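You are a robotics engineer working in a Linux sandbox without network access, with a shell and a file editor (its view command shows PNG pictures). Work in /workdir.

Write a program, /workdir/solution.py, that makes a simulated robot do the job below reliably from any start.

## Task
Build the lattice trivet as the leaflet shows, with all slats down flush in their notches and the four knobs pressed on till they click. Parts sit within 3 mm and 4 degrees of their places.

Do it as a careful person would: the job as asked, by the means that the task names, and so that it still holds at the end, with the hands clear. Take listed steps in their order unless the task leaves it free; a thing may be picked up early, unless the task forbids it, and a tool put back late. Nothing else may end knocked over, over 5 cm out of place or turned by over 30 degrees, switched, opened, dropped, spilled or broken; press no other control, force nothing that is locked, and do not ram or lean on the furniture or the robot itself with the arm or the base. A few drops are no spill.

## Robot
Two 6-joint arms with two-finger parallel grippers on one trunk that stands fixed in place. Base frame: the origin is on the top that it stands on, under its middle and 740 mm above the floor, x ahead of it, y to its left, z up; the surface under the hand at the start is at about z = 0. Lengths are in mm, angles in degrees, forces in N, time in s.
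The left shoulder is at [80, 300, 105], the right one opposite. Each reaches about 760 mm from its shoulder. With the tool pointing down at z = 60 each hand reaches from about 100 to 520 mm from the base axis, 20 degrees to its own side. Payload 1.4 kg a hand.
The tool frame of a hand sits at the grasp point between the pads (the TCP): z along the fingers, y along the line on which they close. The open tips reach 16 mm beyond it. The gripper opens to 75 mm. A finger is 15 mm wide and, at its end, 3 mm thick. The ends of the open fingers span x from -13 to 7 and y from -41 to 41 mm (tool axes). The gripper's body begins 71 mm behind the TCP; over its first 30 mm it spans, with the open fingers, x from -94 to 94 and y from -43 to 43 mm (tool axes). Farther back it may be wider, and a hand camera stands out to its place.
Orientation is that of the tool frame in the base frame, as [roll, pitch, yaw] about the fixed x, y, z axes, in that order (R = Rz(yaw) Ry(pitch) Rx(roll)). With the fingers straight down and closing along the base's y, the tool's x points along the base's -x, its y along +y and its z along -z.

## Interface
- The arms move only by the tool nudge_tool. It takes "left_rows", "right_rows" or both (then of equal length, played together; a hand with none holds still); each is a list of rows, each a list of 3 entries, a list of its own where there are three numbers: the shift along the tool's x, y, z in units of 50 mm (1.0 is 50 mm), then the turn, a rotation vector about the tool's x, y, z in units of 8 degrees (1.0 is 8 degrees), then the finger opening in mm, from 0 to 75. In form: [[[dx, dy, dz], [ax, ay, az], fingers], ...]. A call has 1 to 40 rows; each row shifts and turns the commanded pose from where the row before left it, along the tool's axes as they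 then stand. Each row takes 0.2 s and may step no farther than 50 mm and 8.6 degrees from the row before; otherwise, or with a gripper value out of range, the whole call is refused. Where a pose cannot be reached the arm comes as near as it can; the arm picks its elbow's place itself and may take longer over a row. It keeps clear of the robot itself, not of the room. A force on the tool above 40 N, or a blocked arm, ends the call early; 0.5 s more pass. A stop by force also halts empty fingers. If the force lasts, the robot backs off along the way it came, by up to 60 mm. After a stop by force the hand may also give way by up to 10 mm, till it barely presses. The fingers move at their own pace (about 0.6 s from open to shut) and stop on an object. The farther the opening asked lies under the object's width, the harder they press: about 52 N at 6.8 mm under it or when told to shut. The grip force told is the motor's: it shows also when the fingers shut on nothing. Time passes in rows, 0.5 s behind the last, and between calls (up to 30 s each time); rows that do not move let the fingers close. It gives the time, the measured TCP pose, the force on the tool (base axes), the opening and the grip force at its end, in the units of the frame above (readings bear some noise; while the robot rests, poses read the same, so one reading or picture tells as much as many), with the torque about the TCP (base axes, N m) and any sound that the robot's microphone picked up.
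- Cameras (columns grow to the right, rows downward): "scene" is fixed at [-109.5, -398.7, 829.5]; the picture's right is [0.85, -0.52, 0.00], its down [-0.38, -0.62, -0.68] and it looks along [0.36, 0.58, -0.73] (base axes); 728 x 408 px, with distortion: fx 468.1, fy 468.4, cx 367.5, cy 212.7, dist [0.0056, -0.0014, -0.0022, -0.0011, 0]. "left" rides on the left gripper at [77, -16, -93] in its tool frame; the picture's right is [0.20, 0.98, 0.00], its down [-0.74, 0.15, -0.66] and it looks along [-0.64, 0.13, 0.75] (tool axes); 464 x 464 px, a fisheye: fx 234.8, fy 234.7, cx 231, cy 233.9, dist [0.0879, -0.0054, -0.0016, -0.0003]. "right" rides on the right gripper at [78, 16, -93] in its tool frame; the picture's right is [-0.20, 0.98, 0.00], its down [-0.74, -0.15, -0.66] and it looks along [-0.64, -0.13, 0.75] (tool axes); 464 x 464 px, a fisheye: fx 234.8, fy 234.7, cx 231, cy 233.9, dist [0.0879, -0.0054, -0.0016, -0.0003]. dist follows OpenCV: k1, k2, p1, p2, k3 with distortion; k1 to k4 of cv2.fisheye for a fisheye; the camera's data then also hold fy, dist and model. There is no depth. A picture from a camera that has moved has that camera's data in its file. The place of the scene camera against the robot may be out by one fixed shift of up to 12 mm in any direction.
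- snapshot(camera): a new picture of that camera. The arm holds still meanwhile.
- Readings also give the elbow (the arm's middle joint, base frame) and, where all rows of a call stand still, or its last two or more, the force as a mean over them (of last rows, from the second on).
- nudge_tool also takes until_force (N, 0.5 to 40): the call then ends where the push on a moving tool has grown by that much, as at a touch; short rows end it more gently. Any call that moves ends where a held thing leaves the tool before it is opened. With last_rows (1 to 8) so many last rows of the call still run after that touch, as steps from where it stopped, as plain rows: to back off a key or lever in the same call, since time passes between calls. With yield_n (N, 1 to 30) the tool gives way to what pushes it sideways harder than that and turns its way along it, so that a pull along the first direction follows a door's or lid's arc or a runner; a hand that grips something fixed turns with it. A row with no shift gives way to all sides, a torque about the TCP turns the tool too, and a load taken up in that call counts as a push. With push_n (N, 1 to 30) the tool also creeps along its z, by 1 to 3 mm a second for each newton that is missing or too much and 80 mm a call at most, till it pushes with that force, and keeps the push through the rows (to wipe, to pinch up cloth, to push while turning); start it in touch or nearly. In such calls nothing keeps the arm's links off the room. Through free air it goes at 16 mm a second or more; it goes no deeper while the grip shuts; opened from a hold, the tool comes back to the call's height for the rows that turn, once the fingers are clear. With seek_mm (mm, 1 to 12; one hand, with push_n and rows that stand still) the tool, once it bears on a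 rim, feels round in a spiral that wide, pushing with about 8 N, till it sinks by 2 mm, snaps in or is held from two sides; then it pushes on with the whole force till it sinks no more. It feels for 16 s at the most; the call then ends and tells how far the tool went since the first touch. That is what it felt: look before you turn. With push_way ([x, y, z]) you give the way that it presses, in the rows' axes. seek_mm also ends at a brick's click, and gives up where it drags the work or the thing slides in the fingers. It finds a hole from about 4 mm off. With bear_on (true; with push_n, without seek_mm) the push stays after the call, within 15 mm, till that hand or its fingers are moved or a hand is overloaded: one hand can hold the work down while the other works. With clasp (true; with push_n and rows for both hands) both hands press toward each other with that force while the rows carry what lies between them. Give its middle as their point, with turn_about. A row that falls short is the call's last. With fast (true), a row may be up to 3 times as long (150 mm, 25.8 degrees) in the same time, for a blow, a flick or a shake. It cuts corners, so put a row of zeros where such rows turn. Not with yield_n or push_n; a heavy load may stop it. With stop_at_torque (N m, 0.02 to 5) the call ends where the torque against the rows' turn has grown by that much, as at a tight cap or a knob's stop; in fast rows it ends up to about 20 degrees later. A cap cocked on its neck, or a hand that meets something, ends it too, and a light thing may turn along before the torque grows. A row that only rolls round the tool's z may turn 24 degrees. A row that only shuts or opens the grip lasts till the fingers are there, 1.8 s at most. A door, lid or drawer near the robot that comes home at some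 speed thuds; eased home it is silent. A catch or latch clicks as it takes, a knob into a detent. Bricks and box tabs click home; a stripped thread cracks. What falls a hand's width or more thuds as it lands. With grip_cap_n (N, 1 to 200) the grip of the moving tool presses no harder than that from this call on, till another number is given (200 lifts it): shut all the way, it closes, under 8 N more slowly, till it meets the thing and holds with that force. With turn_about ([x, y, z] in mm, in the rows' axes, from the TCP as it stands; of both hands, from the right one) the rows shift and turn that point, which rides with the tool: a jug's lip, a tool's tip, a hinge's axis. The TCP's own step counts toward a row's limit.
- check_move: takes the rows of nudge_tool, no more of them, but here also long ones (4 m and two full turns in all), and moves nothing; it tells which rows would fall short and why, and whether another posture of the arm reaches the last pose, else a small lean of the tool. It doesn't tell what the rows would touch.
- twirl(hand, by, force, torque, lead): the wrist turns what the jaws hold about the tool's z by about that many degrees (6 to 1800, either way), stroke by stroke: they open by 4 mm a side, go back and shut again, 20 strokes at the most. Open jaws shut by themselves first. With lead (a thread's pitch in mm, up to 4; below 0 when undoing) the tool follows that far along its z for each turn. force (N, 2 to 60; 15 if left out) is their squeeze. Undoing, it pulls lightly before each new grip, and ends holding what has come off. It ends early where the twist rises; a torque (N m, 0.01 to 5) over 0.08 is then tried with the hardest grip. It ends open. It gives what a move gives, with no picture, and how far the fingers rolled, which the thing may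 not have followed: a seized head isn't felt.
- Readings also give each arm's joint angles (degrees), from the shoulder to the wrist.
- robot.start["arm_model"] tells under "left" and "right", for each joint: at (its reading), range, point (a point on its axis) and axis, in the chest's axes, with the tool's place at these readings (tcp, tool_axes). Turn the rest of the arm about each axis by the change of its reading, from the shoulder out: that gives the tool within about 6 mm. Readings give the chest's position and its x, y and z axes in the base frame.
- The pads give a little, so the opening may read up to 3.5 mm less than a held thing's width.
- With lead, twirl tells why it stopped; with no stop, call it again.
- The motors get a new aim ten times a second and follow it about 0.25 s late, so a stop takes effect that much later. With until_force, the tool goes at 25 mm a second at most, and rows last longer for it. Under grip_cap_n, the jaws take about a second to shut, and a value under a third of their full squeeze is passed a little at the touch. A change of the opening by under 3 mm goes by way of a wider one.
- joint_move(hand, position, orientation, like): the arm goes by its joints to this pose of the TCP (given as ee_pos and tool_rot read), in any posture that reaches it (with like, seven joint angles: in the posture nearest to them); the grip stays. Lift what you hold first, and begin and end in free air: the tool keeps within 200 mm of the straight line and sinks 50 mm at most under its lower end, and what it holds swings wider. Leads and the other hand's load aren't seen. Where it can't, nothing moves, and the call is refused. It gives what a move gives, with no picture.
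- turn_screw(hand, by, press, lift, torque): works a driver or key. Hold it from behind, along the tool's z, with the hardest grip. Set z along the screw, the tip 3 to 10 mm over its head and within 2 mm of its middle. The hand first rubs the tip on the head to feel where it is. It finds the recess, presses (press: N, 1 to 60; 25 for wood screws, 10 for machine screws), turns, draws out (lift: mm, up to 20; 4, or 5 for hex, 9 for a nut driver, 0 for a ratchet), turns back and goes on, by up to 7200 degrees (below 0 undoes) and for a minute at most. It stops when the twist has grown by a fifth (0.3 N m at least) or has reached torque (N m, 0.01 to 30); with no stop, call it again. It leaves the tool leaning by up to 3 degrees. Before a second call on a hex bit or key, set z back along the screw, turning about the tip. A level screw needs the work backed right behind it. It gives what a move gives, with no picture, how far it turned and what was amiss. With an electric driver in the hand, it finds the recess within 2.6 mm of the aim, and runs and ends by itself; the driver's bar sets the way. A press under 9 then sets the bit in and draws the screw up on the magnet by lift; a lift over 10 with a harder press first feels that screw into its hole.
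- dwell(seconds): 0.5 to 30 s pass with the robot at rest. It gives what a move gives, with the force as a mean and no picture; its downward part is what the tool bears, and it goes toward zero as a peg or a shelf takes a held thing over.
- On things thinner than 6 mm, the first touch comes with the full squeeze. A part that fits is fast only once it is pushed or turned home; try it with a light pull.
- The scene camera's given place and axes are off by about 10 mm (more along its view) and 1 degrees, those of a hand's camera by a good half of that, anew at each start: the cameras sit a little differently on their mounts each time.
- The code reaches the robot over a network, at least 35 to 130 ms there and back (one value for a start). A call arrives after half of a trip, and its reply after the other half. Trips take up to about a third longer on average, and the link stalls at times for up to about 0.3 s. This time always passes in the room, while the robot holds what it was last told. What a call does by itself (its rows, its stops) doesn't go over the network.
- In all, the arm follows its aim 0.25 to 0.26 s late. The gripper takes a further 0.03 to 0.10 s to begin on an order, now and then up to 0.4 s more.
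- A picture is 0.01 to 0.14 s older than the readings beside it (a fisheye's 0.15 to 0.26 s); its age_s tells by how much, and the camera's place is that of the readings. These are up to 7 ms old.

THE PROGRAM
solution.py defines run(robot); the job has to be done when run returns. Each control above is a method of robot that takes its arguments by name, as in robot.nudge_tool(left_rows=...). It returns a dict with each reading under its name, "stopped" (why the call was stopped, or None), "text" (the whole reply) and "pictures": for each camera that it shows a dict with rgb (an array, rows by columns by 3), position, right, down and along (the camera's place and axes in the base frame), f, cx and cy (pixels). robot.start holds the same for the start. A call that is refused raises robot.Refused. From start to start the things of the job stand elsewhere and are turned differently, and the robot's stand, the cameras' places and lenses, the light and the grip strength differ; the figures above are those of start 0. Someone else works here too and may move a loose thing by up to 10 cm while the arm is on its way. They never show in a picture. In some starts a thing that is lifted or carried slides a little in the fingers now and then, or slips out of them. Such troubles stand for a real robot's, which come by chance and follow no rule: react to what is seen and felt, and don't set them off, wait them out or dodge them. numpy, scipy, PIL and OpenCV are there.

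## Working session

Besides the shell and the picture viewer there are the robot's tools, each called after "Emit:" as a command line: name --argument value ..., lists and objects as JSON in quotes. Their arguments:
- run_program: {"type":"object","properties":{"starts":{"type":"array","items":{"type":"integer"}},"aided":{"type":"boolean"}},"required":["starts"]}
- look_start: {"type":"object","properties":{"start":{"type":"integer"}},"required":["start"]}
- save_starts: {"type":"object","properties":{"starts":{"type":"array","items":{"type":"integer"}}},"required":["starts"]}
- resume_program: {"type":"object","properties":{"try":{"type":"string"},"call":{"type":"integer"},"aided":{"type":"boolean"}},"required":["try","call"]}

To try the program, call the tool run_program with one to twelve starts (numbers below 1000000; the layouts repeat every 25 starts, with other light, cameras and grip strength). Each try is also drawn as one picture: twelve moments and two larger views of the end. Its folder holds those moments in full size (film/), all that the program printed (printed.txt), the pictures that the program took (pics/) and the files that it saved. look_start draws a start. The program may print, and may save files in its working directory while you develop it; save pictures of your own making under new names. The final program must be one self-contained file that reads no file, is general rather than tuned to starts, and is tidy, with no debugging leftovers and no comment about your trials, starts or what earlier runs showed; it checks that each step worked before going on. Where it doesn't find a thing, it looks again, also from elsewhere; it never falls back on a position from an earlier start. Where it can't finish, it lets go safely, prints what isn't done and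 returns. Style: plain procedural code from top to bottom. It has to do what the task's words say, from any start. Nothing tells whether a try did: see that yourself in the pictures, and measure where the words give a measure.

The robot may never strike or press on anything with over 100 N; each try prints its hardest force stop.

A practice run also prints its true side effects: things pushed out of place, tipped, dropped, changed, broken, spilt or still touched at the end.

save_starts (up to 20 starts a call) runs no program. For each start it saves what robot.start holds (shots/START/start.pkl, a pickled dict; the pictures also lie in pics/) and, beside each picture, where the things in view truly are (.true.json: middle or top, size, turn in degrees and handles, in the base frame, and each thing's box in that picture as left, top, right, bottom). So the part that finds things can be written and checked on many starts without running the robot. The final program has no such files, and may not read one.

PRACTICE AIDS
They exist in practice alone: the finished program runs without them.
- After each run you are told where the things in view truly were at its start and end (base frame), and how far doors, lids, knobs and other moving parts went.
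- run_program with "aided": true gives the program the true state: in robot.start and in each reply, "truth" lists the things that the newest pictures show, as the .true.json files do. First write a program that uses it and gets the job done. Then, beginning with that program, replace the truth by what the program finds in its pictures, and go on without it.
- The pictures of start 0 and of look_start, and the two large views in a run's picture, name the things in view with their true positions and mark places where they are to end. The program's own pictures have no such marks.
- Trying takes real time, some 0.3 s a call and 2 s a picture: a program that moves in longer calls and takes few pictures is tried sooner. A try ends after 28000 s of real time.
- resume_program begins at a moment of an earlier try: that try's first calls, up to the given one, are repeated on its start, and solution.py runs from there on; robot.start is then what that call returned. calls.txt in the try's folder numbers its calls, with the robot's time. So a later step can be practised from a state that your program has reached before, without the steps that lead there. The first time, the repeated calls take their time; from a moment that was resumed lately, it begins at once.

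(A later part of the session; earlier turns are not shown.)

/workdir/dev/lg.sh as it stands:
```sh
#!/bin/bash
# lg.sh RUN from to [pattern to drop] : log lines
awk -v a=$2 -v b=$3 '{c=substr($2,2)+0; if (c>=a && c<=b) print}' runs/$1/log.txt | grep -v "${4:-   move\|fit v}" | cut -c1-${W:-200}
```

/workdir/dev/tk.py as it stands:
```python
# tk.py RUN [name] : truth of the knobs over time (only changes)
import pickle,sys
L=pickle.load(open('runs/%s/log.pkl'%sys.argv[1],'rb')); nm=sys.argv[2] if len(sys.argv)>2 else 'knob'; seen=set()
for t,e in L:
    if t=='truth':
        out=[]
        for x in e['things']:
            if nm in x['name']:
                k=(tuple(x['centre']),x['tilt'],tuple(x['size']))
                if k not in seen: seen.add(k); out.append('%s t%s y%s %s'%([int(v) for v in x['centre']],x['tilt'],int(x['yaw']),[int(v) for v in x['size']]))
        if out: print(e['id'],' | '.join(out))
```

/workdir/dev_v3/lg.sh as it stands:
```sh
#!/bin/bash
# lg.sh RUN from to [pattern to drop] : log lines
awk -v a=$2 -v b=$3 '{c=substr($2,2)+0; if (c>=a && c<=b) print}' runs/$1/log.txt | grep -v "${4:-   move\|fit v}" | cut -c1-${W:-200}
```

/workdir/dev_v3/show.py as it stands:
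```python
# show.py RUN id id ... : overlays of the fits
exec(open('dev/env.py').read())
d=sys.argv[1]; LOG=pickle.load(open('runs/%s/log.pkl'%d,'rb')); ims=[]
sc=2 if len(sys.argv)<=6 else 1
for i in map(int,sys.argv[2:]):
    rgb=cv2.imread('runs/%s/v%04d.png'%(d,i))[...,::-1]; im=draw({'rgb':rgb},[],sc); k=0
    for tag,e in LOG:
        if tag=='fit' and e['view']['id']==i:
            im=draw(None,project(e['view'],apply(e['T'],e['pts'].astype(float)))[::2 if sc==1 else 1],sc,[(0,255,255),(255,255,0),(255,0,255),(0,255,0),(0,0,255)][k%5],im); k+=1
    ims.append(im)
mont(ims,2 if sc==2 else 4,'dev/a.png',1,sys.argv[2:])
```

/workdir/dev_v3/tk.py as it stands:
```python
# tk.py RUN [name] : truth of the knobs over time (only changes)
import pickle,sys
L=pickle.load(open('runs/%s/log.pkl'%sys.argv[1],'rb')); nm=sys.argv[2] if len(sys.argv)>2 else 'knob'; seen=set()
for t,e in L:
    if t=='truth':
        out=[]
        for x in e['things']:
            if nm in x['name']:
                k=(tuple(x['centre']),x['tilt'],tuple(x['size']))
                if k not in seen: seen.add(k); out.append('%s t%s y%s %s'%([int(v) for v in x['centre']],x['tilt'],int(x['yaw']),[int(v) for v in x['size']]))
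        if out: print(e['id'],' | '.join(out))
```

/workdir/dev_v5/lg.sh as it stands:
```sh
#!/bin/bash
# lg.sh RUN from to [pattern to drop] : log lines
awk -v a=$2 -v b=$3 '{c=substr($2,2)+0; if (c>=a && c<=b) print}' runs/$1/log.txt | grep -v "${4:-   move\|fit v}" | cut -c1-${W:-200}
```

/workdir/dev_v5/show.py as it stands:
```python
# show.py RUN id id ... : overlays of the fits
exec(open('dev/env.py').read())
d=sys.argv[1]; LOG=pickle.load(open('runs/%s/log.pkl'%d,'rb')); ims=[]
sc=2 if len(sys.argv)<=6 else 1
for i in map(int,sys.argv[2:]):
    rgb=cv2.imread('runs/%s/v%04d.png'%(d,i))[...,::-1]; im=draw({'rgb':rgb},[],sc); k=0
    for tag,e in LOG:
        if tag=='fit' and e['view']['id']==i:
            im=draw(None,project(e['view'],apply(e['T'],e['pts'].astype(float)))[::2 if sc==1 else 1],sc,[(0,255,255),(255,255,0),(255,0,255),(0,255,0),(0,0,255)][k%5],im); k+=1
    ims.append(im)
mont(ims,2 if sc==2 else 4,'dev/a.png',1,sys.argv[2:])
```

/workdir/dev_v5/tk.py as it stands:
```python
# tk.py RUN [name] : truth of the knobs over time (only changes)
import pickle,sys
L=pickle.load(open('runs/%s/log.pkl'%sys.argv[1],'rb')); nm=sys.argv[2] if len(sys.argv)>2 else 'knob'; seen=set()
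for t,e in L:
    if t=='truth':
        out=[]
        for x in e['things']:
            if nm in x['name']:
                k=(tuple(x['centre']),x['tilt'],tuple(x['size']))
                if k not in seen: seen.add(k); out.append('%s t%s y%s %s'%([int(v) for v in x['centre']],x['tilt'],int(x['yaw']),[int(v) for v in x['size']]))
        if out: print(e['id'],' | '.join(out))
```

View /workdir/runs/021_start121/film.png

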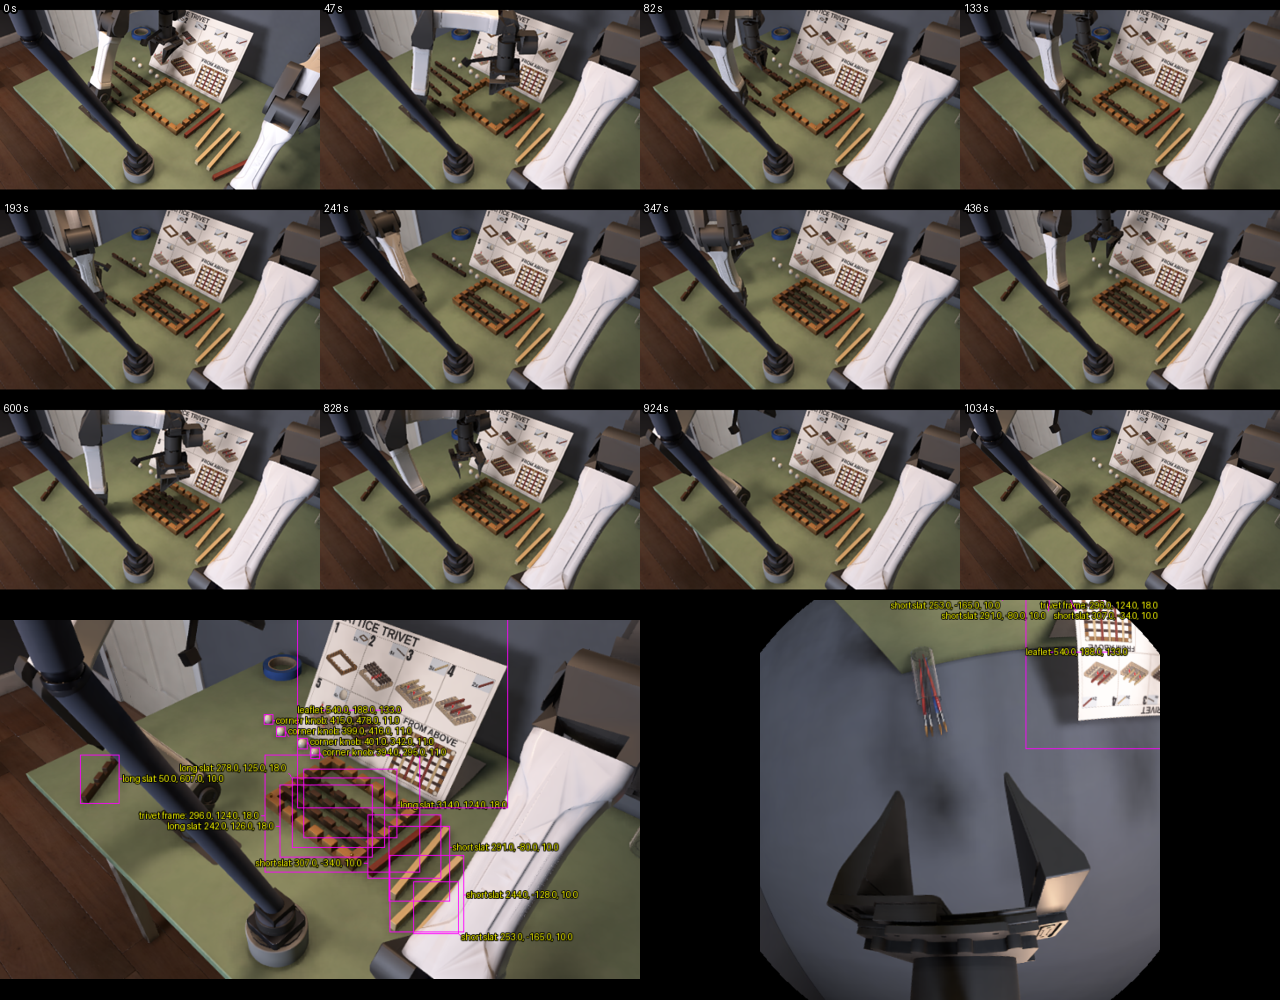

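```bash
cd /workdir; echo 100; python3 dev/tk.py 021_start100 long | awk '$1<130' | grep -v "t[0-9] y.* 4[0-9]\]" | head -1; W=150 dev/lg.sh 021_start100 30 150 '   move\|fit v\|colour\|MISS\|HEIGHT\|HANGS\|KEYS' | cut -c1-140| head -40; echo 101; W=150 dev/lg.sh 021_start101 470 560 'fit v\|colour\|parts\|   move' | head -70
```

```text
100
7 [111, 503, 10] t0 y-90 [250, 12, 20] | [175, 542, 10] t0 y-104 [250, 12, 20] | [259, 546, 10] t0 y-80 [250, 12, 20] | [313, 512, 10] t0 y-90 [250, 12, 20]
  50 c31    parts l(175,538,75)0.77 l(110,500,90)0.74 l(312,505,90)0.73 l(258,545,100)0.69 p(270,0,0)0.82 p(235,-92,178)0.68 p(255,-42,175)0
  50 c31 KNOWN left [-0.16 -0.17 -0.67  0.22 -2.4   3.01 -0.72 -0.29  0.32] cam [-1.04  3.99  2.54 -0.17  0.06 -0.27] frame (246,226,84) lea
  50 c31 PLAN long left (175,538,75) x-19/l0 cost 4 True cpu 0.4
  70 c34    parts l(175,542,75)0.78 l(108,500,90)0.69 l(312,505,90)0.52 l(255,560,98)0.41 p(270,0,0)0.82 p(235,-92,178)0.68 p(255,-42,175)0.
  70 c34 PLAN long left (173,538,76) x-19/l0 cost -20 True cpu 0.5
  82 c40 TAKEN long 11.1 [-1.45 -0.05  0.66 -0.04 -0.8   0.28]
 119 c60 PLACED long [ 0.36  0.15 -0.2   0.02 -0.18 -0.02]
 119 c60 BUILT long
 119 c60 PLAN long left (108,500,90) x-19/l0 cost 6 True cpu 0.3
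 128 c63    parts l(110,500,90)0.71 l(312,505,90)0.49 p(270,0,0)0.82 p(235,-92,178)0.68 p(255,-42,175)0.64 r(270,55,5)1.02 r(268,-158,175)0.
 128 c63 PLAN long left (109,498,90) x-19/l0 cost -20 True cpu 0.2
 140 c69 TAKEN long 11.3 [ 0.14 -0.02 -2.11 -0.04 -0.08  0.1 ]
 177 c89 PLACED long [-0.44 -0.02 -0.    0.01 -0.19 -0.03]
 177 c89 BUILT long
 177 c89 PLAN long left (312,505,90) x-19/l0 cost 16 True cpu 0.1
 186 c92    parts l(312,505,90)0.76 p(270,0,0)0.82 p(235,-92,178)0.68 p(255,-42,175)0.64 r(270,55,5)1.02 r(268,-158,175)0.67 k(430,422,0)1.2
 186 c92 PLAN long left (313,506,89) x-19/l0 cost -19 True cpu 0.1
 198 c98 TAKEN long 11.5 [ 1.31  0.04 -0.79 -0.06 -0.47 -0.12]
 242 c124 PLACED long [-0.01 -0.   -0.22 -0.12 -0.   -0.05]
 242 c124 BUILT long
 242 c124 plan_fetch TROUBLE no long part is in sight and within reach
 242 c124 long part: no long part is in sight and within reach
 245 c126    parts p(270,0,0)0.82 p(235,-92,178)0.68 p(255,-42,175)0.64 r(270,55,5)1.02 r(268,-158,175)0.67 k(430,422,0)1.29 k(430,522,0)1.2
 283 c150    parts l(272,638,102)0.52 p(275,2,178)0.91 p(262,-40,175)0.73 p(238,-88,0)0.71 r(278,58,5)0.91 r(275,-152,178)0.67 k(432,428,0)1
 283 c150 KNOWN left [-0.16 -0.18 -0.68 -0.07 -1.78  2.88 -0.71 -0.29  0.35] cam [-1.04  3.99  2.54 -0.17  0.06 -0.27] frame (250,224,84) le
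 283 c150 PLAN long left (272,638,102) x-19/l0 cost 14 True cpu 0.1
101
 888 c470 PUT
 888 c470 PLAN knob left (500,320,-108) x4/l0 cost 4 True cpu 0.2
 894 c473 PLAN knob left (499,328,-102) x4/l0 cost -17 True cpu 0.1
 900 c475   TABLE -2.0 at (499,328,-102)
 916 c482 TAKEN knob 20.6 [ 0.84  0.05 -1.9  -0.33  0.19 -0.02]
 922 c486   MISS [ 1.17 -5.89 42.99 -0.11 -0.63 -0.03] frame (330,193,43) load [ 0.38 -0.04 19.41 -0.33 -0.19 -0.02]
 925 c488   MISS [ 1.08  2.45 12.62 -0.17 -0.03  0.44] frame (329,191,42) load [ 0.25 -0.04 19.41 -0.33 -0.19 -0.02]
 929 c490   MISS [ 2.27  1.92 13.54 -0.16  0.01 -0.02] frame (329,192,43) load [ 0.23 -0.09 19.41 -0.33 -0.19 -0.02]
 933 c492   MISS [ 0.27 -0.33 13.69 -0.08  0.13  0.06] frame (329,192,43) load [ 0.28 -0.05 19.41 -0.33 -0.19 -0.02]
 936 c494   MISS [-0.11 -0.49  1.05 -0.13  0.07  0.13] frame (329,192,43) load [ 0.1  -0.05 19.41 -0.33 -0.19 -0.02]
 939 c495   HEIGHT [-0.13 -0.69  0.15]
 942 c496   HEIGHT [-0.06 -0.65 -0.32]
 944 c497   HEIGHT [-1.75 -2.2  -3.51]
 944 c497   PRESSED False
 944 c497   HEIGHT [-1.32 -1.88 -3.62]
 950 c500   MISS [ 4.02  1.89 21.85  0.59 -1.07  0.06] frame (328,193,43) load [ 0.2  -0.06 19.41 -0.33 -0.19 -0.02]
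 950 c501   MISS [ 2.18  0.82 20.41  0.38 -0.76  0.06] frame (330,191,43) load [ 0.2  -0.06 19.41 -0.33 -0.19 -0.02]
 955 c503   MISS [ 1.69  1.76 12.87  0.14 -0.01 -0.38] frame (329,192,43) load [ 0.17 -0.05 19.41 -0.33 -0.19 -0.02]
 958 c505   MISS [ 0.31  1.48 12.74  0.04 -0.06 -0.01] frame (329,191,43) load [ 0.15 -0.05 19.41 -0.33 -0.19 -0.02]
 962 c507   MISS [-0.5   0.28 12.47 -0.23  0.43  0.15] frame (329,191,42) load [ 0.16 -0.38 19.41 -0.33 -0.19 -0.02]
 966 c509   MISS [ 0.16 -0.55  0.73  0.06  0.03 -0.17] frame (329,191,42) load [ 0.04 -0.05 19.4  -0.33 -0.19 -0.02]
 969 c510   HEIGHT [ 0.41 -0.06  0.12]
 971 c511   HEIGHT [ 0.35  0.01 -0.26]
 973 c512   HEIGHT [-2.14 -1.33 -3.54]
 973 c512   PRESSED False
 973 c512   HEIGHT [-1.89 -1.54 -3.59]
 980 c515   MISS [ 2.81  1.51 21.56  0.85 -0.95 -0.07] frame (328,194,43) load [ 0.17 -0.04 19.4  -0.33 -0.19 -0.02]
 980 c516   MISS [ 0.96  0.53 20.04  0.67 -0.64 -0.06] frame (330,192,43) load [ 0.21 -0.05 19.4  -0.33 -0.19 -0.02]
 984 c518   MISS [ 0.53  0.64 13.21 -0.21  0.16  0.32] frame (329,191,42) load [ 0.14 -0.03 19.4  -0.33 -0.19 -0.02]
 988 c520   MISS [-0.03 -0.46  0.67  0.25 -0.03 -0.2 ] frame (329,191,43) load [ 0.01 -0.06 19.4  -0.33 -0.19 -0.02]
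 990 c521   HEIGHT [-0.3  -0.3   0.18]
 993 c522   HEIGHT [-0.16 -0.28 -0.31]
 995 c523   HEIGHT [-2.23 -1.5  -3.6 ]
 995 c523   PRESSED False
 995 c523   HEIGHT [-1.74 -1.43 -3.65]
1002 c526   MISS [ 4.83  2.31 21.2   0.88 -1.04 -0.16] frame (329,192,43) load [ 0.11  0.01 19.4  -0.33 -0.19 -0.02]
1002 c526 knob part: the knob does not go onto its pin
1020 c534 PUT
1020 c534 PLAN knob left (170,130,-78) x4/l0 cost 1 True cpu 0.2
1024 c537 PLAN knob left (168,135,-90) x4/l0 cost -19 True cpu 0.2
1030 c539   TABLE 2.7 at (168,135,-90)
1040 c544 TAKEN knob 20.5 [-0.98  0.    0.39 -0.01  0.1   0.19]
1046 c548   MISS [ 1.14 -0.31 38.49  0.4   0.16  0.18] frame (328,192,43) load [-0.12 -0.12 21.69 -0.01 -0.1   0.19]
1049 c550   MISS [ 1.52 -0.27 12.07  0.04  0.25  0.15] frame (329,192,43) load [-0.09  0.09 21.69 -0.01 -0.1   0.19]
1053 c552   MISS [ 1.26  1.65 11.77  0.07 -0.03  0.09] frame (328,191,42) load [-0.12  0.08 21.69 -0.01 -0.1   0.19]
1056 c554   MISS [ 0.64  0.7  12.79  0.09  0.08  0.15] frame (328,191,42) load [-0.11  0.1  21.69 -0.01 -0.1   0.19]
1060 c556   MISS [-0.4   0.27  1.47 -0.16  0.    0.1 ] frame (329,192,43) load [-0.22  0.03 21.69 -0.01 -0.1   0.19]
1063 c557    TEXT ['heard: snap']
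1063 c557   HEIGHT [-0.11 -0.18  0.27]
1063 c557   HEIGHT [-0.11 -0.18  0.27]
1063 c557   HEIGHT [-0.11 -0.18  0.27]
1063 c557   PRESSED True
1063 c557   HEIGHT [0.46 0.04 0.06]
1070 c560 BUILT knob
```

```bash
cd /workdir; W=150 dev/lg.sh 021_start101 473 500 'fit v\|colour\|parts' | head -40; python3 dev/tk.py 021_start101 knob | awk '$1>=470 && $1<=560' | cut -c1-100; python3 dev/show.py 021_start101 494 509 556
```

```text
 894 c473 PLAN knob left (499,328,-102) x4/l0 cost -17 True cpu 0.1
 897 c474    move 5 z41 miss [-1.73  0.   -0.77 -0.26  0.18  0.38] F [3.7, 1.1, 1.3] w 38.0
 900 c475    move 9 z8 miss [ 3.07 -0.61  6.26 -0.22 -0.53  0.39] F [5.4, -0.8, 5.1] w 37.5
 900 c475   TABLE -2.0 at (499,328,-102)
 903 c476    move 5 z45 miss [ 0.04 -0.3  -1.25 -0.24  0.29  0.28] F [4.3, -1.0, 1.0] w 37.7
 906 c478    move 7 z19 miss [ 3.03  0.09  3.29 -0.2  -0.95  0.29] F [1.6, 0.8, 0.6] w 37.7
 909 c479    move 7 z19 miss [ 1.72  1.4   1.55 -0.07 -0.36  0.09] F [2.5, -1.0, 0.4] w 37.7
 912 c480    move 7 z19 miss [-1.27 -0.52 -1.88 -0.11  0.36 -0.02] F [4.2, 0.0, 0.9] w 37.7
 916 c482    move 8 z87 miss [ 2.2  -0.01  0.87 -0.09 -0.46 -0.01] F [4.6, -0.6, 1.4] w 20.6
 916 c482 TAKEN knob 20.6 [ 0.84  0.05 -1.9  -0.33  0.19 -0.02]
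 921 c484    move 15 z87 miss [-2.19 -3.63  5.58 -1.09 -0.15 -0.11] F [0.4, 0.4, 1.6] w 20.6
 922 c486   MISS [ 1.17 -5.89 42.99 -0.11 -0.63 -0.03] frame (330,193,43) load [ 0.38 -0.04 19.41 -0.33 -0.19 -0.02]
 925 c487    move 7 z62 miss [ 1.34 -2.   -0.4  -0.04  0.28  0.08] F [2.6, -2.4, 0.5] w 20.6
 925 c488   MISS [ 1.08  2.45 12.62 -0.17 -0.03  0.44] frame (329,191,42) load [ 0.25 -0.04 19.41 -0.33 -0.19 -0.02]
 929 c489    move 7 z62 miss [ 2.27 -1.7   0.83 -0.05  0.16  0.04] F [2.1, -1.8, 0.8] w 20.6
 929 c490   MISS [ 2.27  1.92 13.54 -0.16  0.01 -0.02] frame (329,192,43) load [ 0.23 -0.09 19.41 -0.33 -0.19 -0.02]
 933 c491    move 7 z62 miss [-0.22 -0.26  0.56  0.19  0.09  0.09] F [1.2, -0.5, 0.2] w 20.6
 933 c492   MISS [ 0.27 -0.33 13.69 -0.08  0.13  0.06] frame (329,192,43) load [ 0.28 -0.05 19.41 -0.33 -0.19 -0.02]
 936 c493    move 7 z49 miss [-0.08 -0.16  0.95  0.02  0.19  0.25] F [-0.6, -1.2, 1.7] w 20.6
 936 c494   MISS [-0.11 -0.49  1.05 -0.13  0.07  0.13] frame (329,192,43) load [ 0.1  -0.05 19.41 -0.33 -0.19 -0.02]
 939 c495    move 4 z39 miss [-0.66  0.09 10.15  0.05  0.14  0.12] F [-0.3, -2.3, 11.6] w 20.6
 939 c495   HEIGHT [-0.13 -0.69  0.15]
 942 c496    move 4 z29 miss [-0.66  0.14 19.67 -0.13  0.02  0.12] F [-0.7, -2.4, 21.3] w 20.6
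 942 c496   HEIGHT [-0.06 -0.65 -0.32]
 944 c497    move 4 z17 miss [-2.27  1.48 28.47  0.52  0.39  0.13] F [-0.7, -1.4, 32.3] w 20.6
 944 c497   HEIGHT [-1.75 -2.2  -3.51]
 944 c497   PRESSED False
 944 c497   HEIGHT [-1.32 -1.88 -3.62]
 947 c498    move 10 z45 miss [-0.5  -0.64  5.74 -0.34 -0.25 -0.05] F [0.1, -0.8, 2.7] w 20.6
 950 c499    move 7 z65 miss [ 1.63 -2.77  5.15 -0.91 -0.51  0.05] F [0.9, -1.2, 1.1] w 20.6
 950 c500   MISS [ 4.02  1.89 21.85  0.59 -1.07  0.06] frame (328,193,43) load [ 0.2  -0.06 19.41 -0.33 -0.19 -0.02]
473 [495, 324, 11] t0 y25 [22, 21, 22]
486 [171, 183, 82] t7 y45 [22, 21, 22]
488 [179, 184, 52] t7 y45 [22, 21, 22]
490 [178, 183, 53] t7 y45 [22, 21, 22]
492 [176, 185, 53] t7 y45 [22, 21, 22]
494 [176, 185, 40] t7 y45 [22, 21, 22]
500 [177, 183, 60] t8 y45 [22, 21, 22]
501 [177, 183, 59] t8 y45 [22, 21, 22]
503 [178, 183, 52] t7 y44 [22, 21, 22]
505 [178, 185, 52] t7 y45 [22, 21, 22]
507 [176, 185, 51] t7 y45 [22, 21, 22]
515 [177, 184, 59] t8 y45 [22, 21, 22]
518 [177, 184, 52] t7 y45 [22, 21, 22]
526 [179, 181, 60] t8 y45 [22, 21, 22]
530 [163, 133, 79] t7 y41 [22, 21, 22]
537 [162, 140, 11] t0 y41 [22, 21, 22]
548 [178, 184, 77] t1 y103 [22, 21, 22]
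550 [178, 184, 51] t1 y103 [22, 21, 22]
552 [179, 186, 50] t1 y103 [22, 21, 22]
554 [178, 185, 51] t1 y103 [22, 21, 22]
556 [177, 185, 40] t1 y103 [22, 21, 22]
```

View /workdir/dev/a.png

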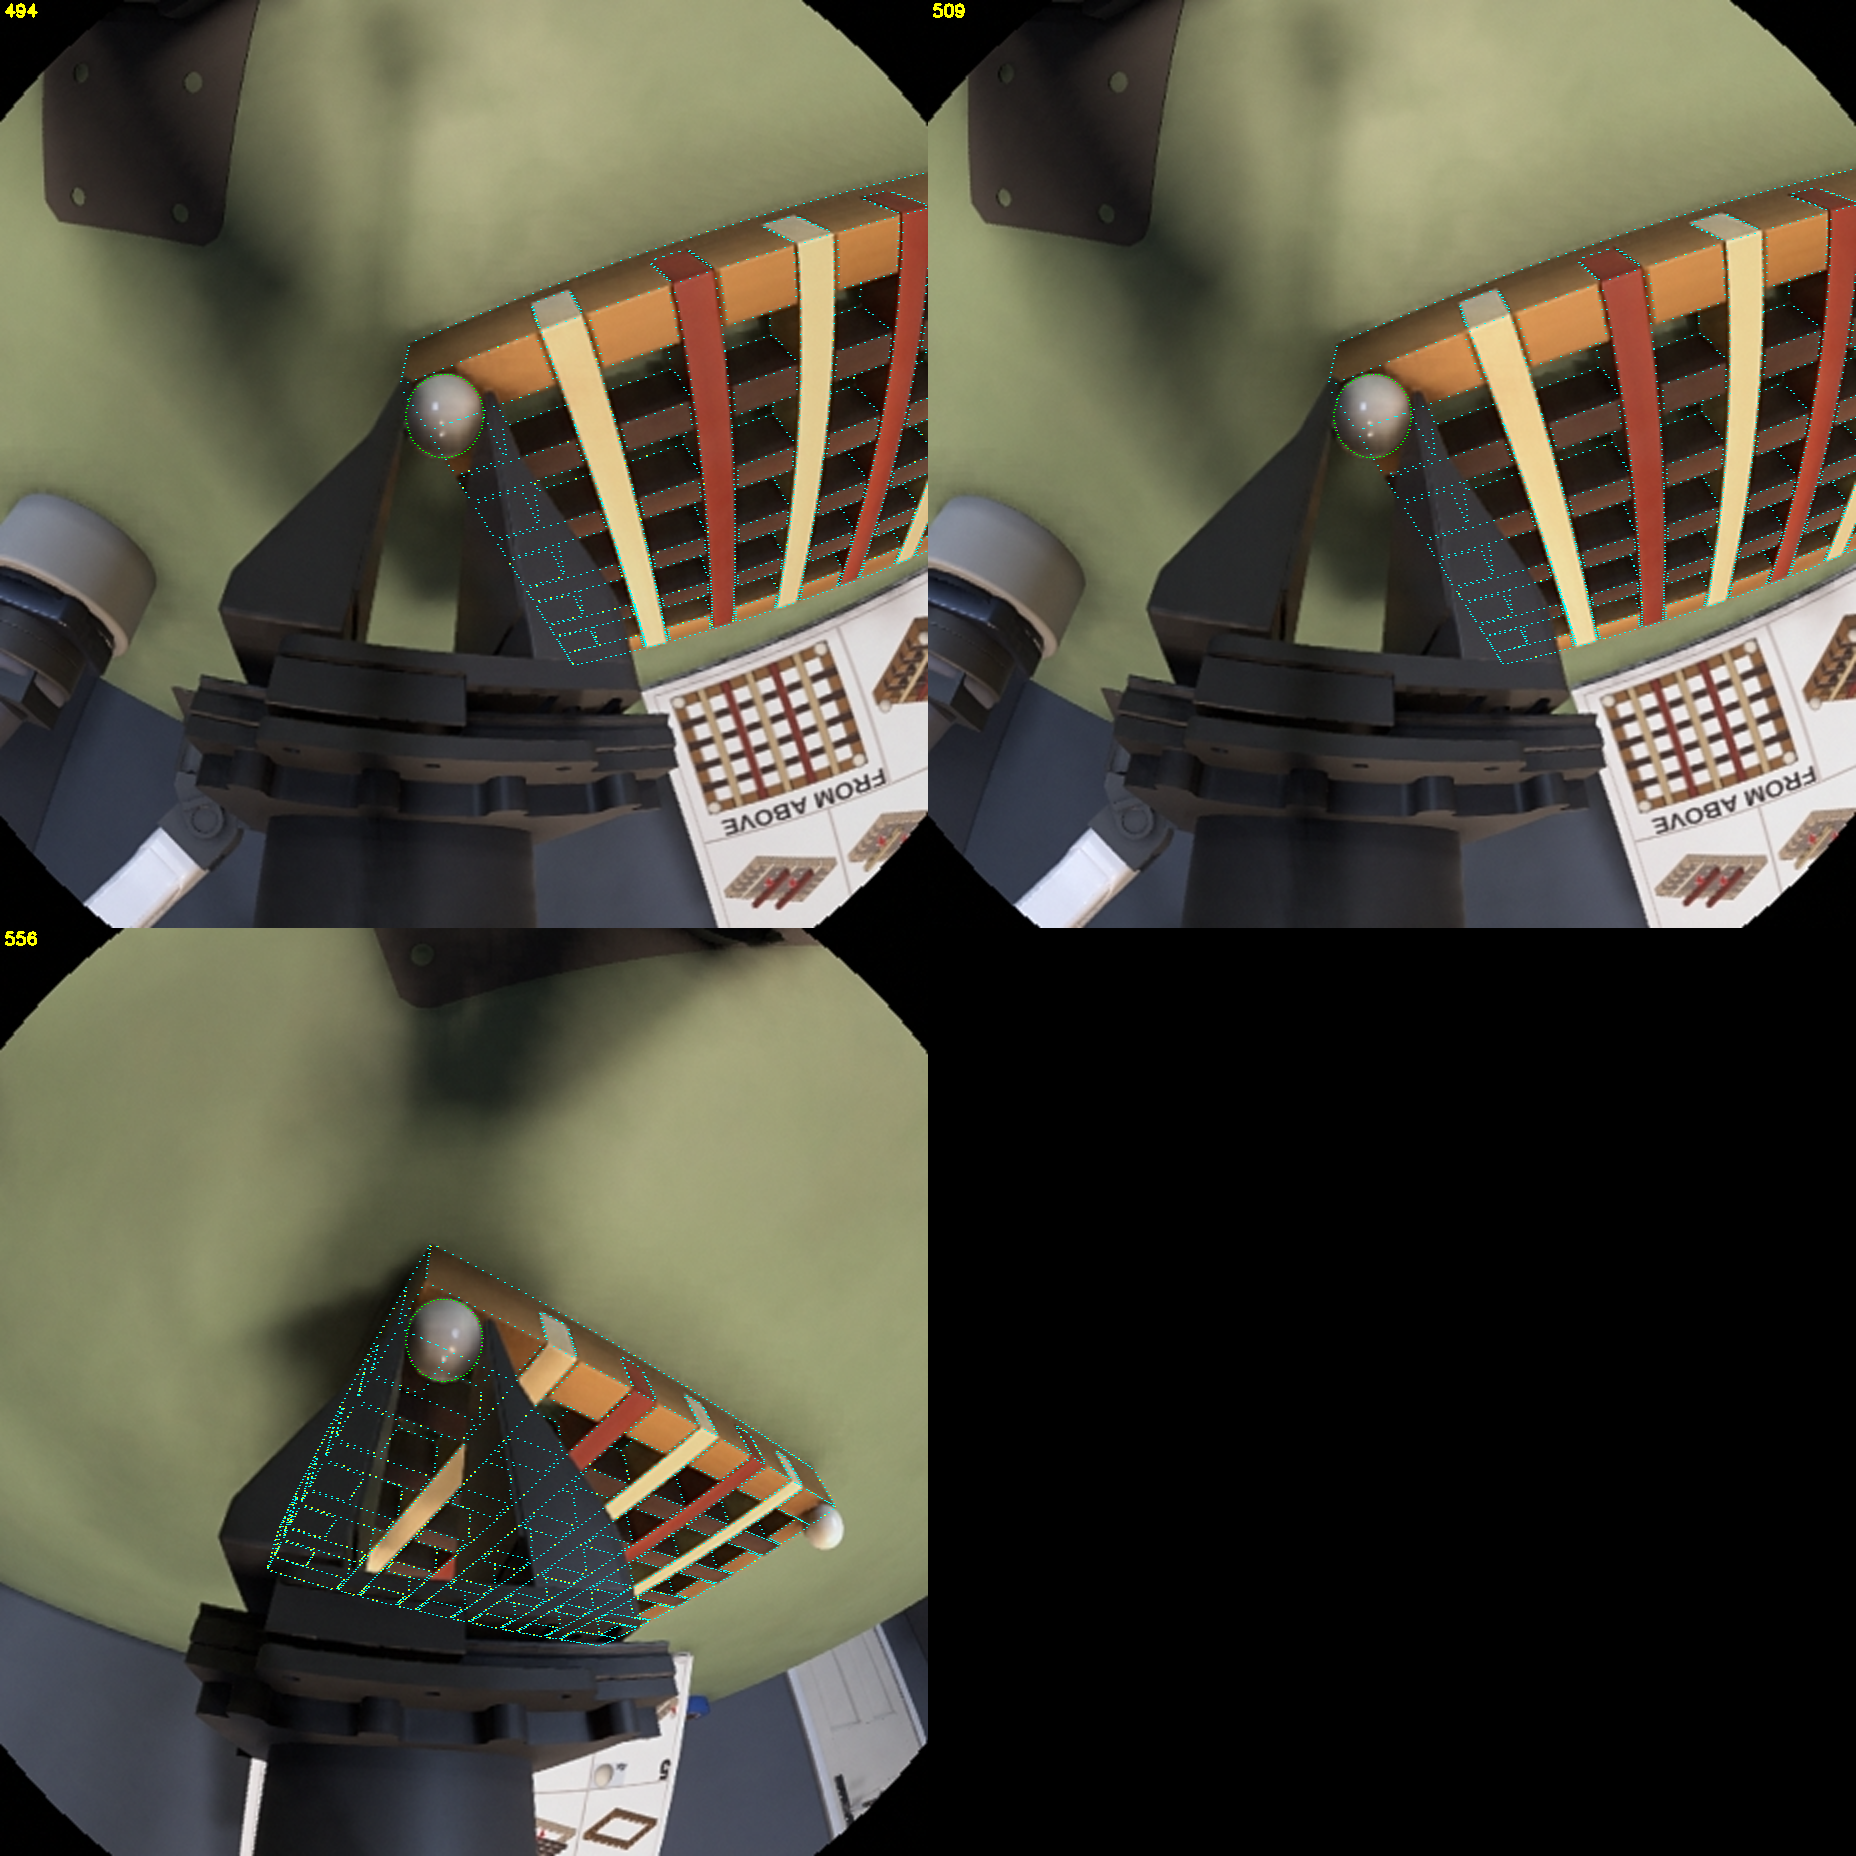

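```bash
cd /workdir; W=150 dev/lg.sh 021_start120 415 500 'fit v\|colour\|   move' | cut -c1-135 | head -50; python3 dev/tk.py 021_start120 frame | head;  python3 dev/tk.py 021_start120 short | awk '$1>=420 && $1<=480' | cut -c1-120
```

```text
 720 c415   MISS [-0.66 -0.83 65.58  0.43  0.13 -0.11] frame (396,158,45) load [-37.72   0.03  25.2    0.01  -0.39  -0.08]
 724 c417   MISS [ 1.14 -1.51 26.18  0.01 -0.38 -0.22] frame (396,158,45) load [-37.7    0.06  24.99  -0.07  -0.51  -0.07]
 728 c419   MISS [-1.24  0.65 25.45  0.3  -0.07 -0.01] frame (396,157,45) load [-37.72   0.01  25.16  -0.02  -0.46  -0.03]
 731 c420   HEIGHT [-1.54  0.39 12.89]
 733 c422   MISS [-0.78 -0.13  1.11 -0.17  0.4   0.1 ] frame (396,157,45) load [-37.72   0.01  25.16  -0.02  -0.46  -0.03]
 740 c427 PLACED pale [ 0.04  0.07  0.69 -0.1  -0.07  0.03]
 740 c427 BUILT pale
 740 c427 PLAN red left (165,138,-45) x-35/l5 cost 12 True cpu 0.2
 745 c430    parts r(160,-138,138)0.89 r(165,135,135)0.84 k(715,245,0)1.06 k(642,172,0)1.04 k(598,150,0)1.02 k(562,285,0)0.94 cpu 0.3
 745 c430 PLAN red left (126,174,-47) x40/l4 cost 11 False cpu 0.2
 749 c432 take TROUBLE the red part has gone
 749 c432 red part: the red part has gone
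 752 c434    parts r(170,128,132)0.92 r(160,-138,138)0.87 k(715,245,0)1.06 k(642,172,0)1.04 k(598,150,0)1.02 k(562,285,0)0.93 cpu 0.3
 752 c434 PLAN red left (160,-138,-43) x-34/l-10 cost 12 True cpu 0.2
 756 c437    parts r(162,-132,138)0.96 r(170,128,132)0.92 k(715,245,0)1.06 k(642,172,0)1.04 k(598,150,0)1.02 k(562,285,0)0.93 cpu 0.3
 756 c437 PLAN red left (159,-130,-43) x-34/l-10 cost -11 True cpu 0.2
 767 c443   HANGS [-38.59  -0.27  27.39   0.01 -10.4    0.06]
 767 c443 TAKEN red 11.0 [0.05 0.22 0.55 0.02 0.4  0.06]
 773 c447   MISS [-2.32 -4.14 60.17  0.09  0.32 -0.47] frame (397,156,45) load [-38.65  -0.39  27.81   0.25 -10.43   0.3 ]
 776 c449   MISS [-1.09 -0.06 24.09  0.03  0.78  0.07] frame (397,156,45) load [-38.38  -0.38  27.48   0.17 -10.8    0.2 ]
 780 c450   HEIGHT [-2.87 -0.27 10.32]
 782 c452   MISS [-1.64 -0.09  9.27 -0.03  0.06  0.01] frame (397,156,45) load [-38.26  -0.34  27.1    0.27 -10.81   0.12]
 782 c452   HEIGHT [-1.64 -0.09  9.27]
 785 c453   HEIGHT [-1.69  0.32 10.19]
 787 c454   HEIGHT [ 0.15 -0.6   1.08]
 787 c454   HEIGHT [ 0.15 -0.6   1.08]
 796 c460 PLACED red [ 0.4   0.05 -0.27 -0.03 -0.09 -0.04]
 796 c460 BUILT red
 796 c460 PLAN red left (170,128,-48) x-35/l5 cost 3 True cpu 0.1
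 800 c463    parts r(165,135,132)0.93 k(715,245,0)1.06 k(642,172,0)1.04 k(598,150,0)1.02 k(562,285,0)0.93 cpu 0.2
 800 c463 PLAN red left (158,142,-47) x-35/l5 cost -6 True cpu 0.1
 814 c470   HANGS [-36.82  -0.57  29.7    0.08  15.09  -0.4 ]
 814 c470 TAKEN red 11.1 [ -4.34   0.82  -4.79   0.09 -10.09  -0.4 ]
 814 c470 red part: the part cannot reach its place as it is held
 817 c473    parts k(715,245,0)1.06 k(642,172,0)1.04 k(598,150,0)1.02 k(562,285,0)0.93 cpu 0.2
 821 c476    parts k(715,245,0)1.06 k(642,172,0)1.04 k(598,150,0)1.02 k(562,285,0)0.93 cpu 0.2
 824 c479    parts k(715,245,0)1.06 k(642,172,0)1.04 k(598,150,0)1.02 k(562,285,0)0.93 cpu 0.1
 827 c482    parts k(715,245,0)1.06 k(642,172,0)1.04 k(598,150,0)1.02 k(562,285,0)0.93 cpu 0.2
 838 c486    parts r(215,172,80)1.14 k(715,245,0)1.06 k(642,172,0)1.04 k(598,150,0)1.02 k(562,285,0)0.93 cpu 0.2
 838 c486 PUT
 838 c486 PLAN red left (215,172,-100) x-35/l0 cost 2 True cpu 0.1
 841 c489    parts r(215,175,80)1.03 k(715,245,0)1.06 k(642,172,0)1.04 k(598,150,0)1.02 k(562,285,0)0.93 cpu 0.2
 841 c489 PLAN red left (214,176,-100) x-35/l0 cost -19 True cpu 0.1
 852 c495   HANGS [-38.03  -0.37  29.05   0.02   0.13   0.12]
 852 c495 TAKEN red 10.5 [-0.59  0.28  1.97  0.02 -0.13  0.12]
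 857 c499   MISS [ 1.69 -0.39 64.65  0.48 -0.35 -0.04] frame (396,158,45) load [-38.15  -0.47  29.45   0.18  -0.18   0.15]
7 [387, 161, 18] t0 y-135 [250, 200, 36]
57 [388, 160, 18] t0 y-135 [250, 200, 36]
189 [387, 160, 18] t0 y-135 [250, 200, 36]
297 [389, 159, 18] t0 y-135 [250, 200, 36]
299 [392, 157, 18] t0 y-135 [250, 200, 36]
301 [396, 155, 18] t0 y-135 [250, 200, 36]
303 [398, 153, 18] t0 y-135 [250, 200, 36]
314 [397, 154, 18] t0 y-135 [250, 200, 36]
539 [396, 154, 18] t0 y-135 [250, 200, 36]
565 [397, 155, 18] t0 y-135 [250, 200, 36]
422 [450, 209, 19] t0 y-45 [200, 12, 20]
427 [450, 209, 18] t0 y-45 [200, 12, 20] | [397, 155, 18] t0 y-45 [200, 12, 20]
443 [159, -129, 72] t1 y-43 [200, 12, 20]
447 [365, 127, 79] t0 y-45 [200, 12, 20]
449 [369, 128, 43] t1 y-45 [200, 12, 20]
452 [368, 129, 28] t0 y-45 [200, 12, 20]
460 [369, 128, 18] t0 y-45 [200, 12, 20]
469 [161, 138, 87] t15 y-47 [200, 12, 20]
473 [151, 119, 81] t4 y-94 [200, 12, 20]
476 [168, 129, 82] t3 y-117 [200, 12, 20]
479 [201, 155, 80] t2 y-105 [200, 12, 20]
```

```bash
cd /workdir; W=150 dev/lg.sh 021_start120 280 318 'fit v\|colour\|parts' | cut -c1-135 | head -50;  python3 dev/tk.py 021_start120 short | awk '$1>=280 && $1<=320' | cut -c1-120; python3 dev/show.py 021_start120 299 430
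```

```text
 502 c281    move 8 z89 miss [-1.9   1.32 -4.21  0.1   0.72  0.29] F [5.2, 0.6, 0.4] w 11.2
 502 c282   HANGS [-19.57  -0.02  19.85  -0.6   -0.99   0.71]
 502 c282 TAKEN long 11.2 [ 2.28 -0.01 -1.31 -0.6   0.99  0.71]
 505 c284    move 10 z88 miss [ 2.08 -1.04 -1.91  0.09 -0.09 -0.15] F [2.2, -0.1, 1.1] w 11.2
 506 c286   MISS [ 3.26  1.08 57.83 -1.1  -1.03 -0.27] frame (388,162,45) load [-20.25  -0.5   21.33   0.3   -0.36   0.85]
 510 c287    move 7 z53 miss [ 2.81  0.27 -0.85  0.24  0.13 -0.07] F [1.5, -0.3, 0.7] w 11.2
 510 c288   MISS [ 2.79 -1.69 24.17  0.21 -0.31  0.07] frame (387,161,45) load [-20.31  -0.64  21.38   0.43  -0.19   0.82]
 513 c289    move 7 z54 miss [ 0.47 -0.18 -0.16  0.01  0.13 -0.12] F [0.5, -0.1, -0.1] w 11.2
 513 c290   MISS [-0.13 -0.47 25.07  0.    0.13 -0.18] frame (387,162,45) load [-20.27  -0.63  21.26   0.44  -0.16   0.76]
 517 c291    move 7 z53 miss [ 0.01  0.76 -1.97  0.25  0.46  0.01] F [1.4, -0.5, 0.3] w 11.2
 517 c292   MISS [ 1.85  0.68 22.25  0.73 -1.32  0.02] frame (387,162,45) load [-21.27  -0.68  22.44   0.22   1.22   0.77]
 520 c293    move 4 z42 miss [-0.27 -0.57  0.93  0.08  0.03 -0.06] F [0.6, 0.4, 2.0] w 11.2
 520 c293   HEIGHT [-0.59 -0.2  12.94]
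 522 c294    move 5 z27 miss [-0.55  0.35  2.97 -0.04 -0.39 -0.24] F [-1.0, -0.9, 1.4] w 11.2
 522 c295   MISS [-0.71  0.23  0.26 -0.45 -0.   -0.35] frame (388,163,45) load [-21.27  -0.68  22.44   0.22   1.22   0.77]
 526 c296    move 9 z30 miss [ 2.7  -0.32  4.99  0.25 -0.44 -0.47] F [2.2, -1.5, -0.4] w 11.2
 526 c297   MISS [ 2.56  0.13  8.03 -0.13 -1.11 -0.35] frame (389,160,45) load [-21.19  -0.72  22.55   0.32   1.79   0.64]
 530 c298    move 9 z28 miss [ 3.61 -0.09  2.93 -0.02 -0.76 -0.34] F [2.6, 0.1, 0.1] w 11.2
 530 c299   MISS [ 1.61 -0.04  4.91 -0.5  -0.51 -0.34] frame (391,158,45) load [-21.19  -0.72  22.55   0.32   1.79   0.64]
 534 c300    move 9 z26 miss [ 5.78  0.56  3.28  0.09 -0.92 -0.24] F [3.2, -1.1, 0.8] w 11.2
 534 c301   MISS [ 1.08 -0.09  4.12 -0.55 -0.79 -0.33] frame (395,157,45) load [-21.19  -0.72  22.55   0.32   1.79   0.64]
 538 c302    move 8 z26 miss [ 3.92  0.28  4.09  0.16 -0.67 -0.14] F [1.8, -1.1, 1.6] w 11.2
 538 c303   MISS [ 0.23 -0.08  4.2  -0.3  -0.44 -0.32] frame (397,155,45) load [-21.19  -0.72  22.55   0.32   1.79   0.64]
 542 c305    move 7 z88 miss [ 2.84  0.6   1.97  0.29 -0.24 -0.15] F [3.7, -0.1, 1.6] w 28.1
 545 c307    move 6 z74 miss [ 5.25 -1.67  4.58 -0.53 -1.23  0.02] F [2.3, -0.1, 2.0] w 28.1
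 545 c308 PLACED long [-2.66  0.12 -0.04 -0.1  -0.15 -0.06]
 548 c310    move 6 z90 miss [-1.23  1.62 -1.22 -0.01  0.66  0.1 ] F [1.6, -0.6, 0.8] w 28.1
 552 c311    move 11 z26 miss [ 0.87  0.19 -0.02 -0.12 -0.05  0.11] F [0.7, -1.2, 0.4] w 28.1
 556 c313    move 8 z90 miss [ 2.5  -0.59  1.96 -0.26 -0.35  0.01] F [2.8, -0.9, 1.4] w 11.7
 556 c314   HANGS [-23.06  -0.62  21.13   0.44   0.53   0.44]
 556 c314 TAKEN long 11.7 [-1.76  0.28 -0.58  0.44 -0.53  0.44]
 559 c316    move 5 z89 miss [ 3.22 -1.45  1.04 -0.31 -0.4   0.21] F [2.9, -0.3, 1.0] w 11.7
 560 c318   MISS [-0.28 -1.49 62.3  -0.71 -0.39  0.33] frame (396,155,45) load [-23.15  -0.65  21.22   0.49   0.72   0.51]
```

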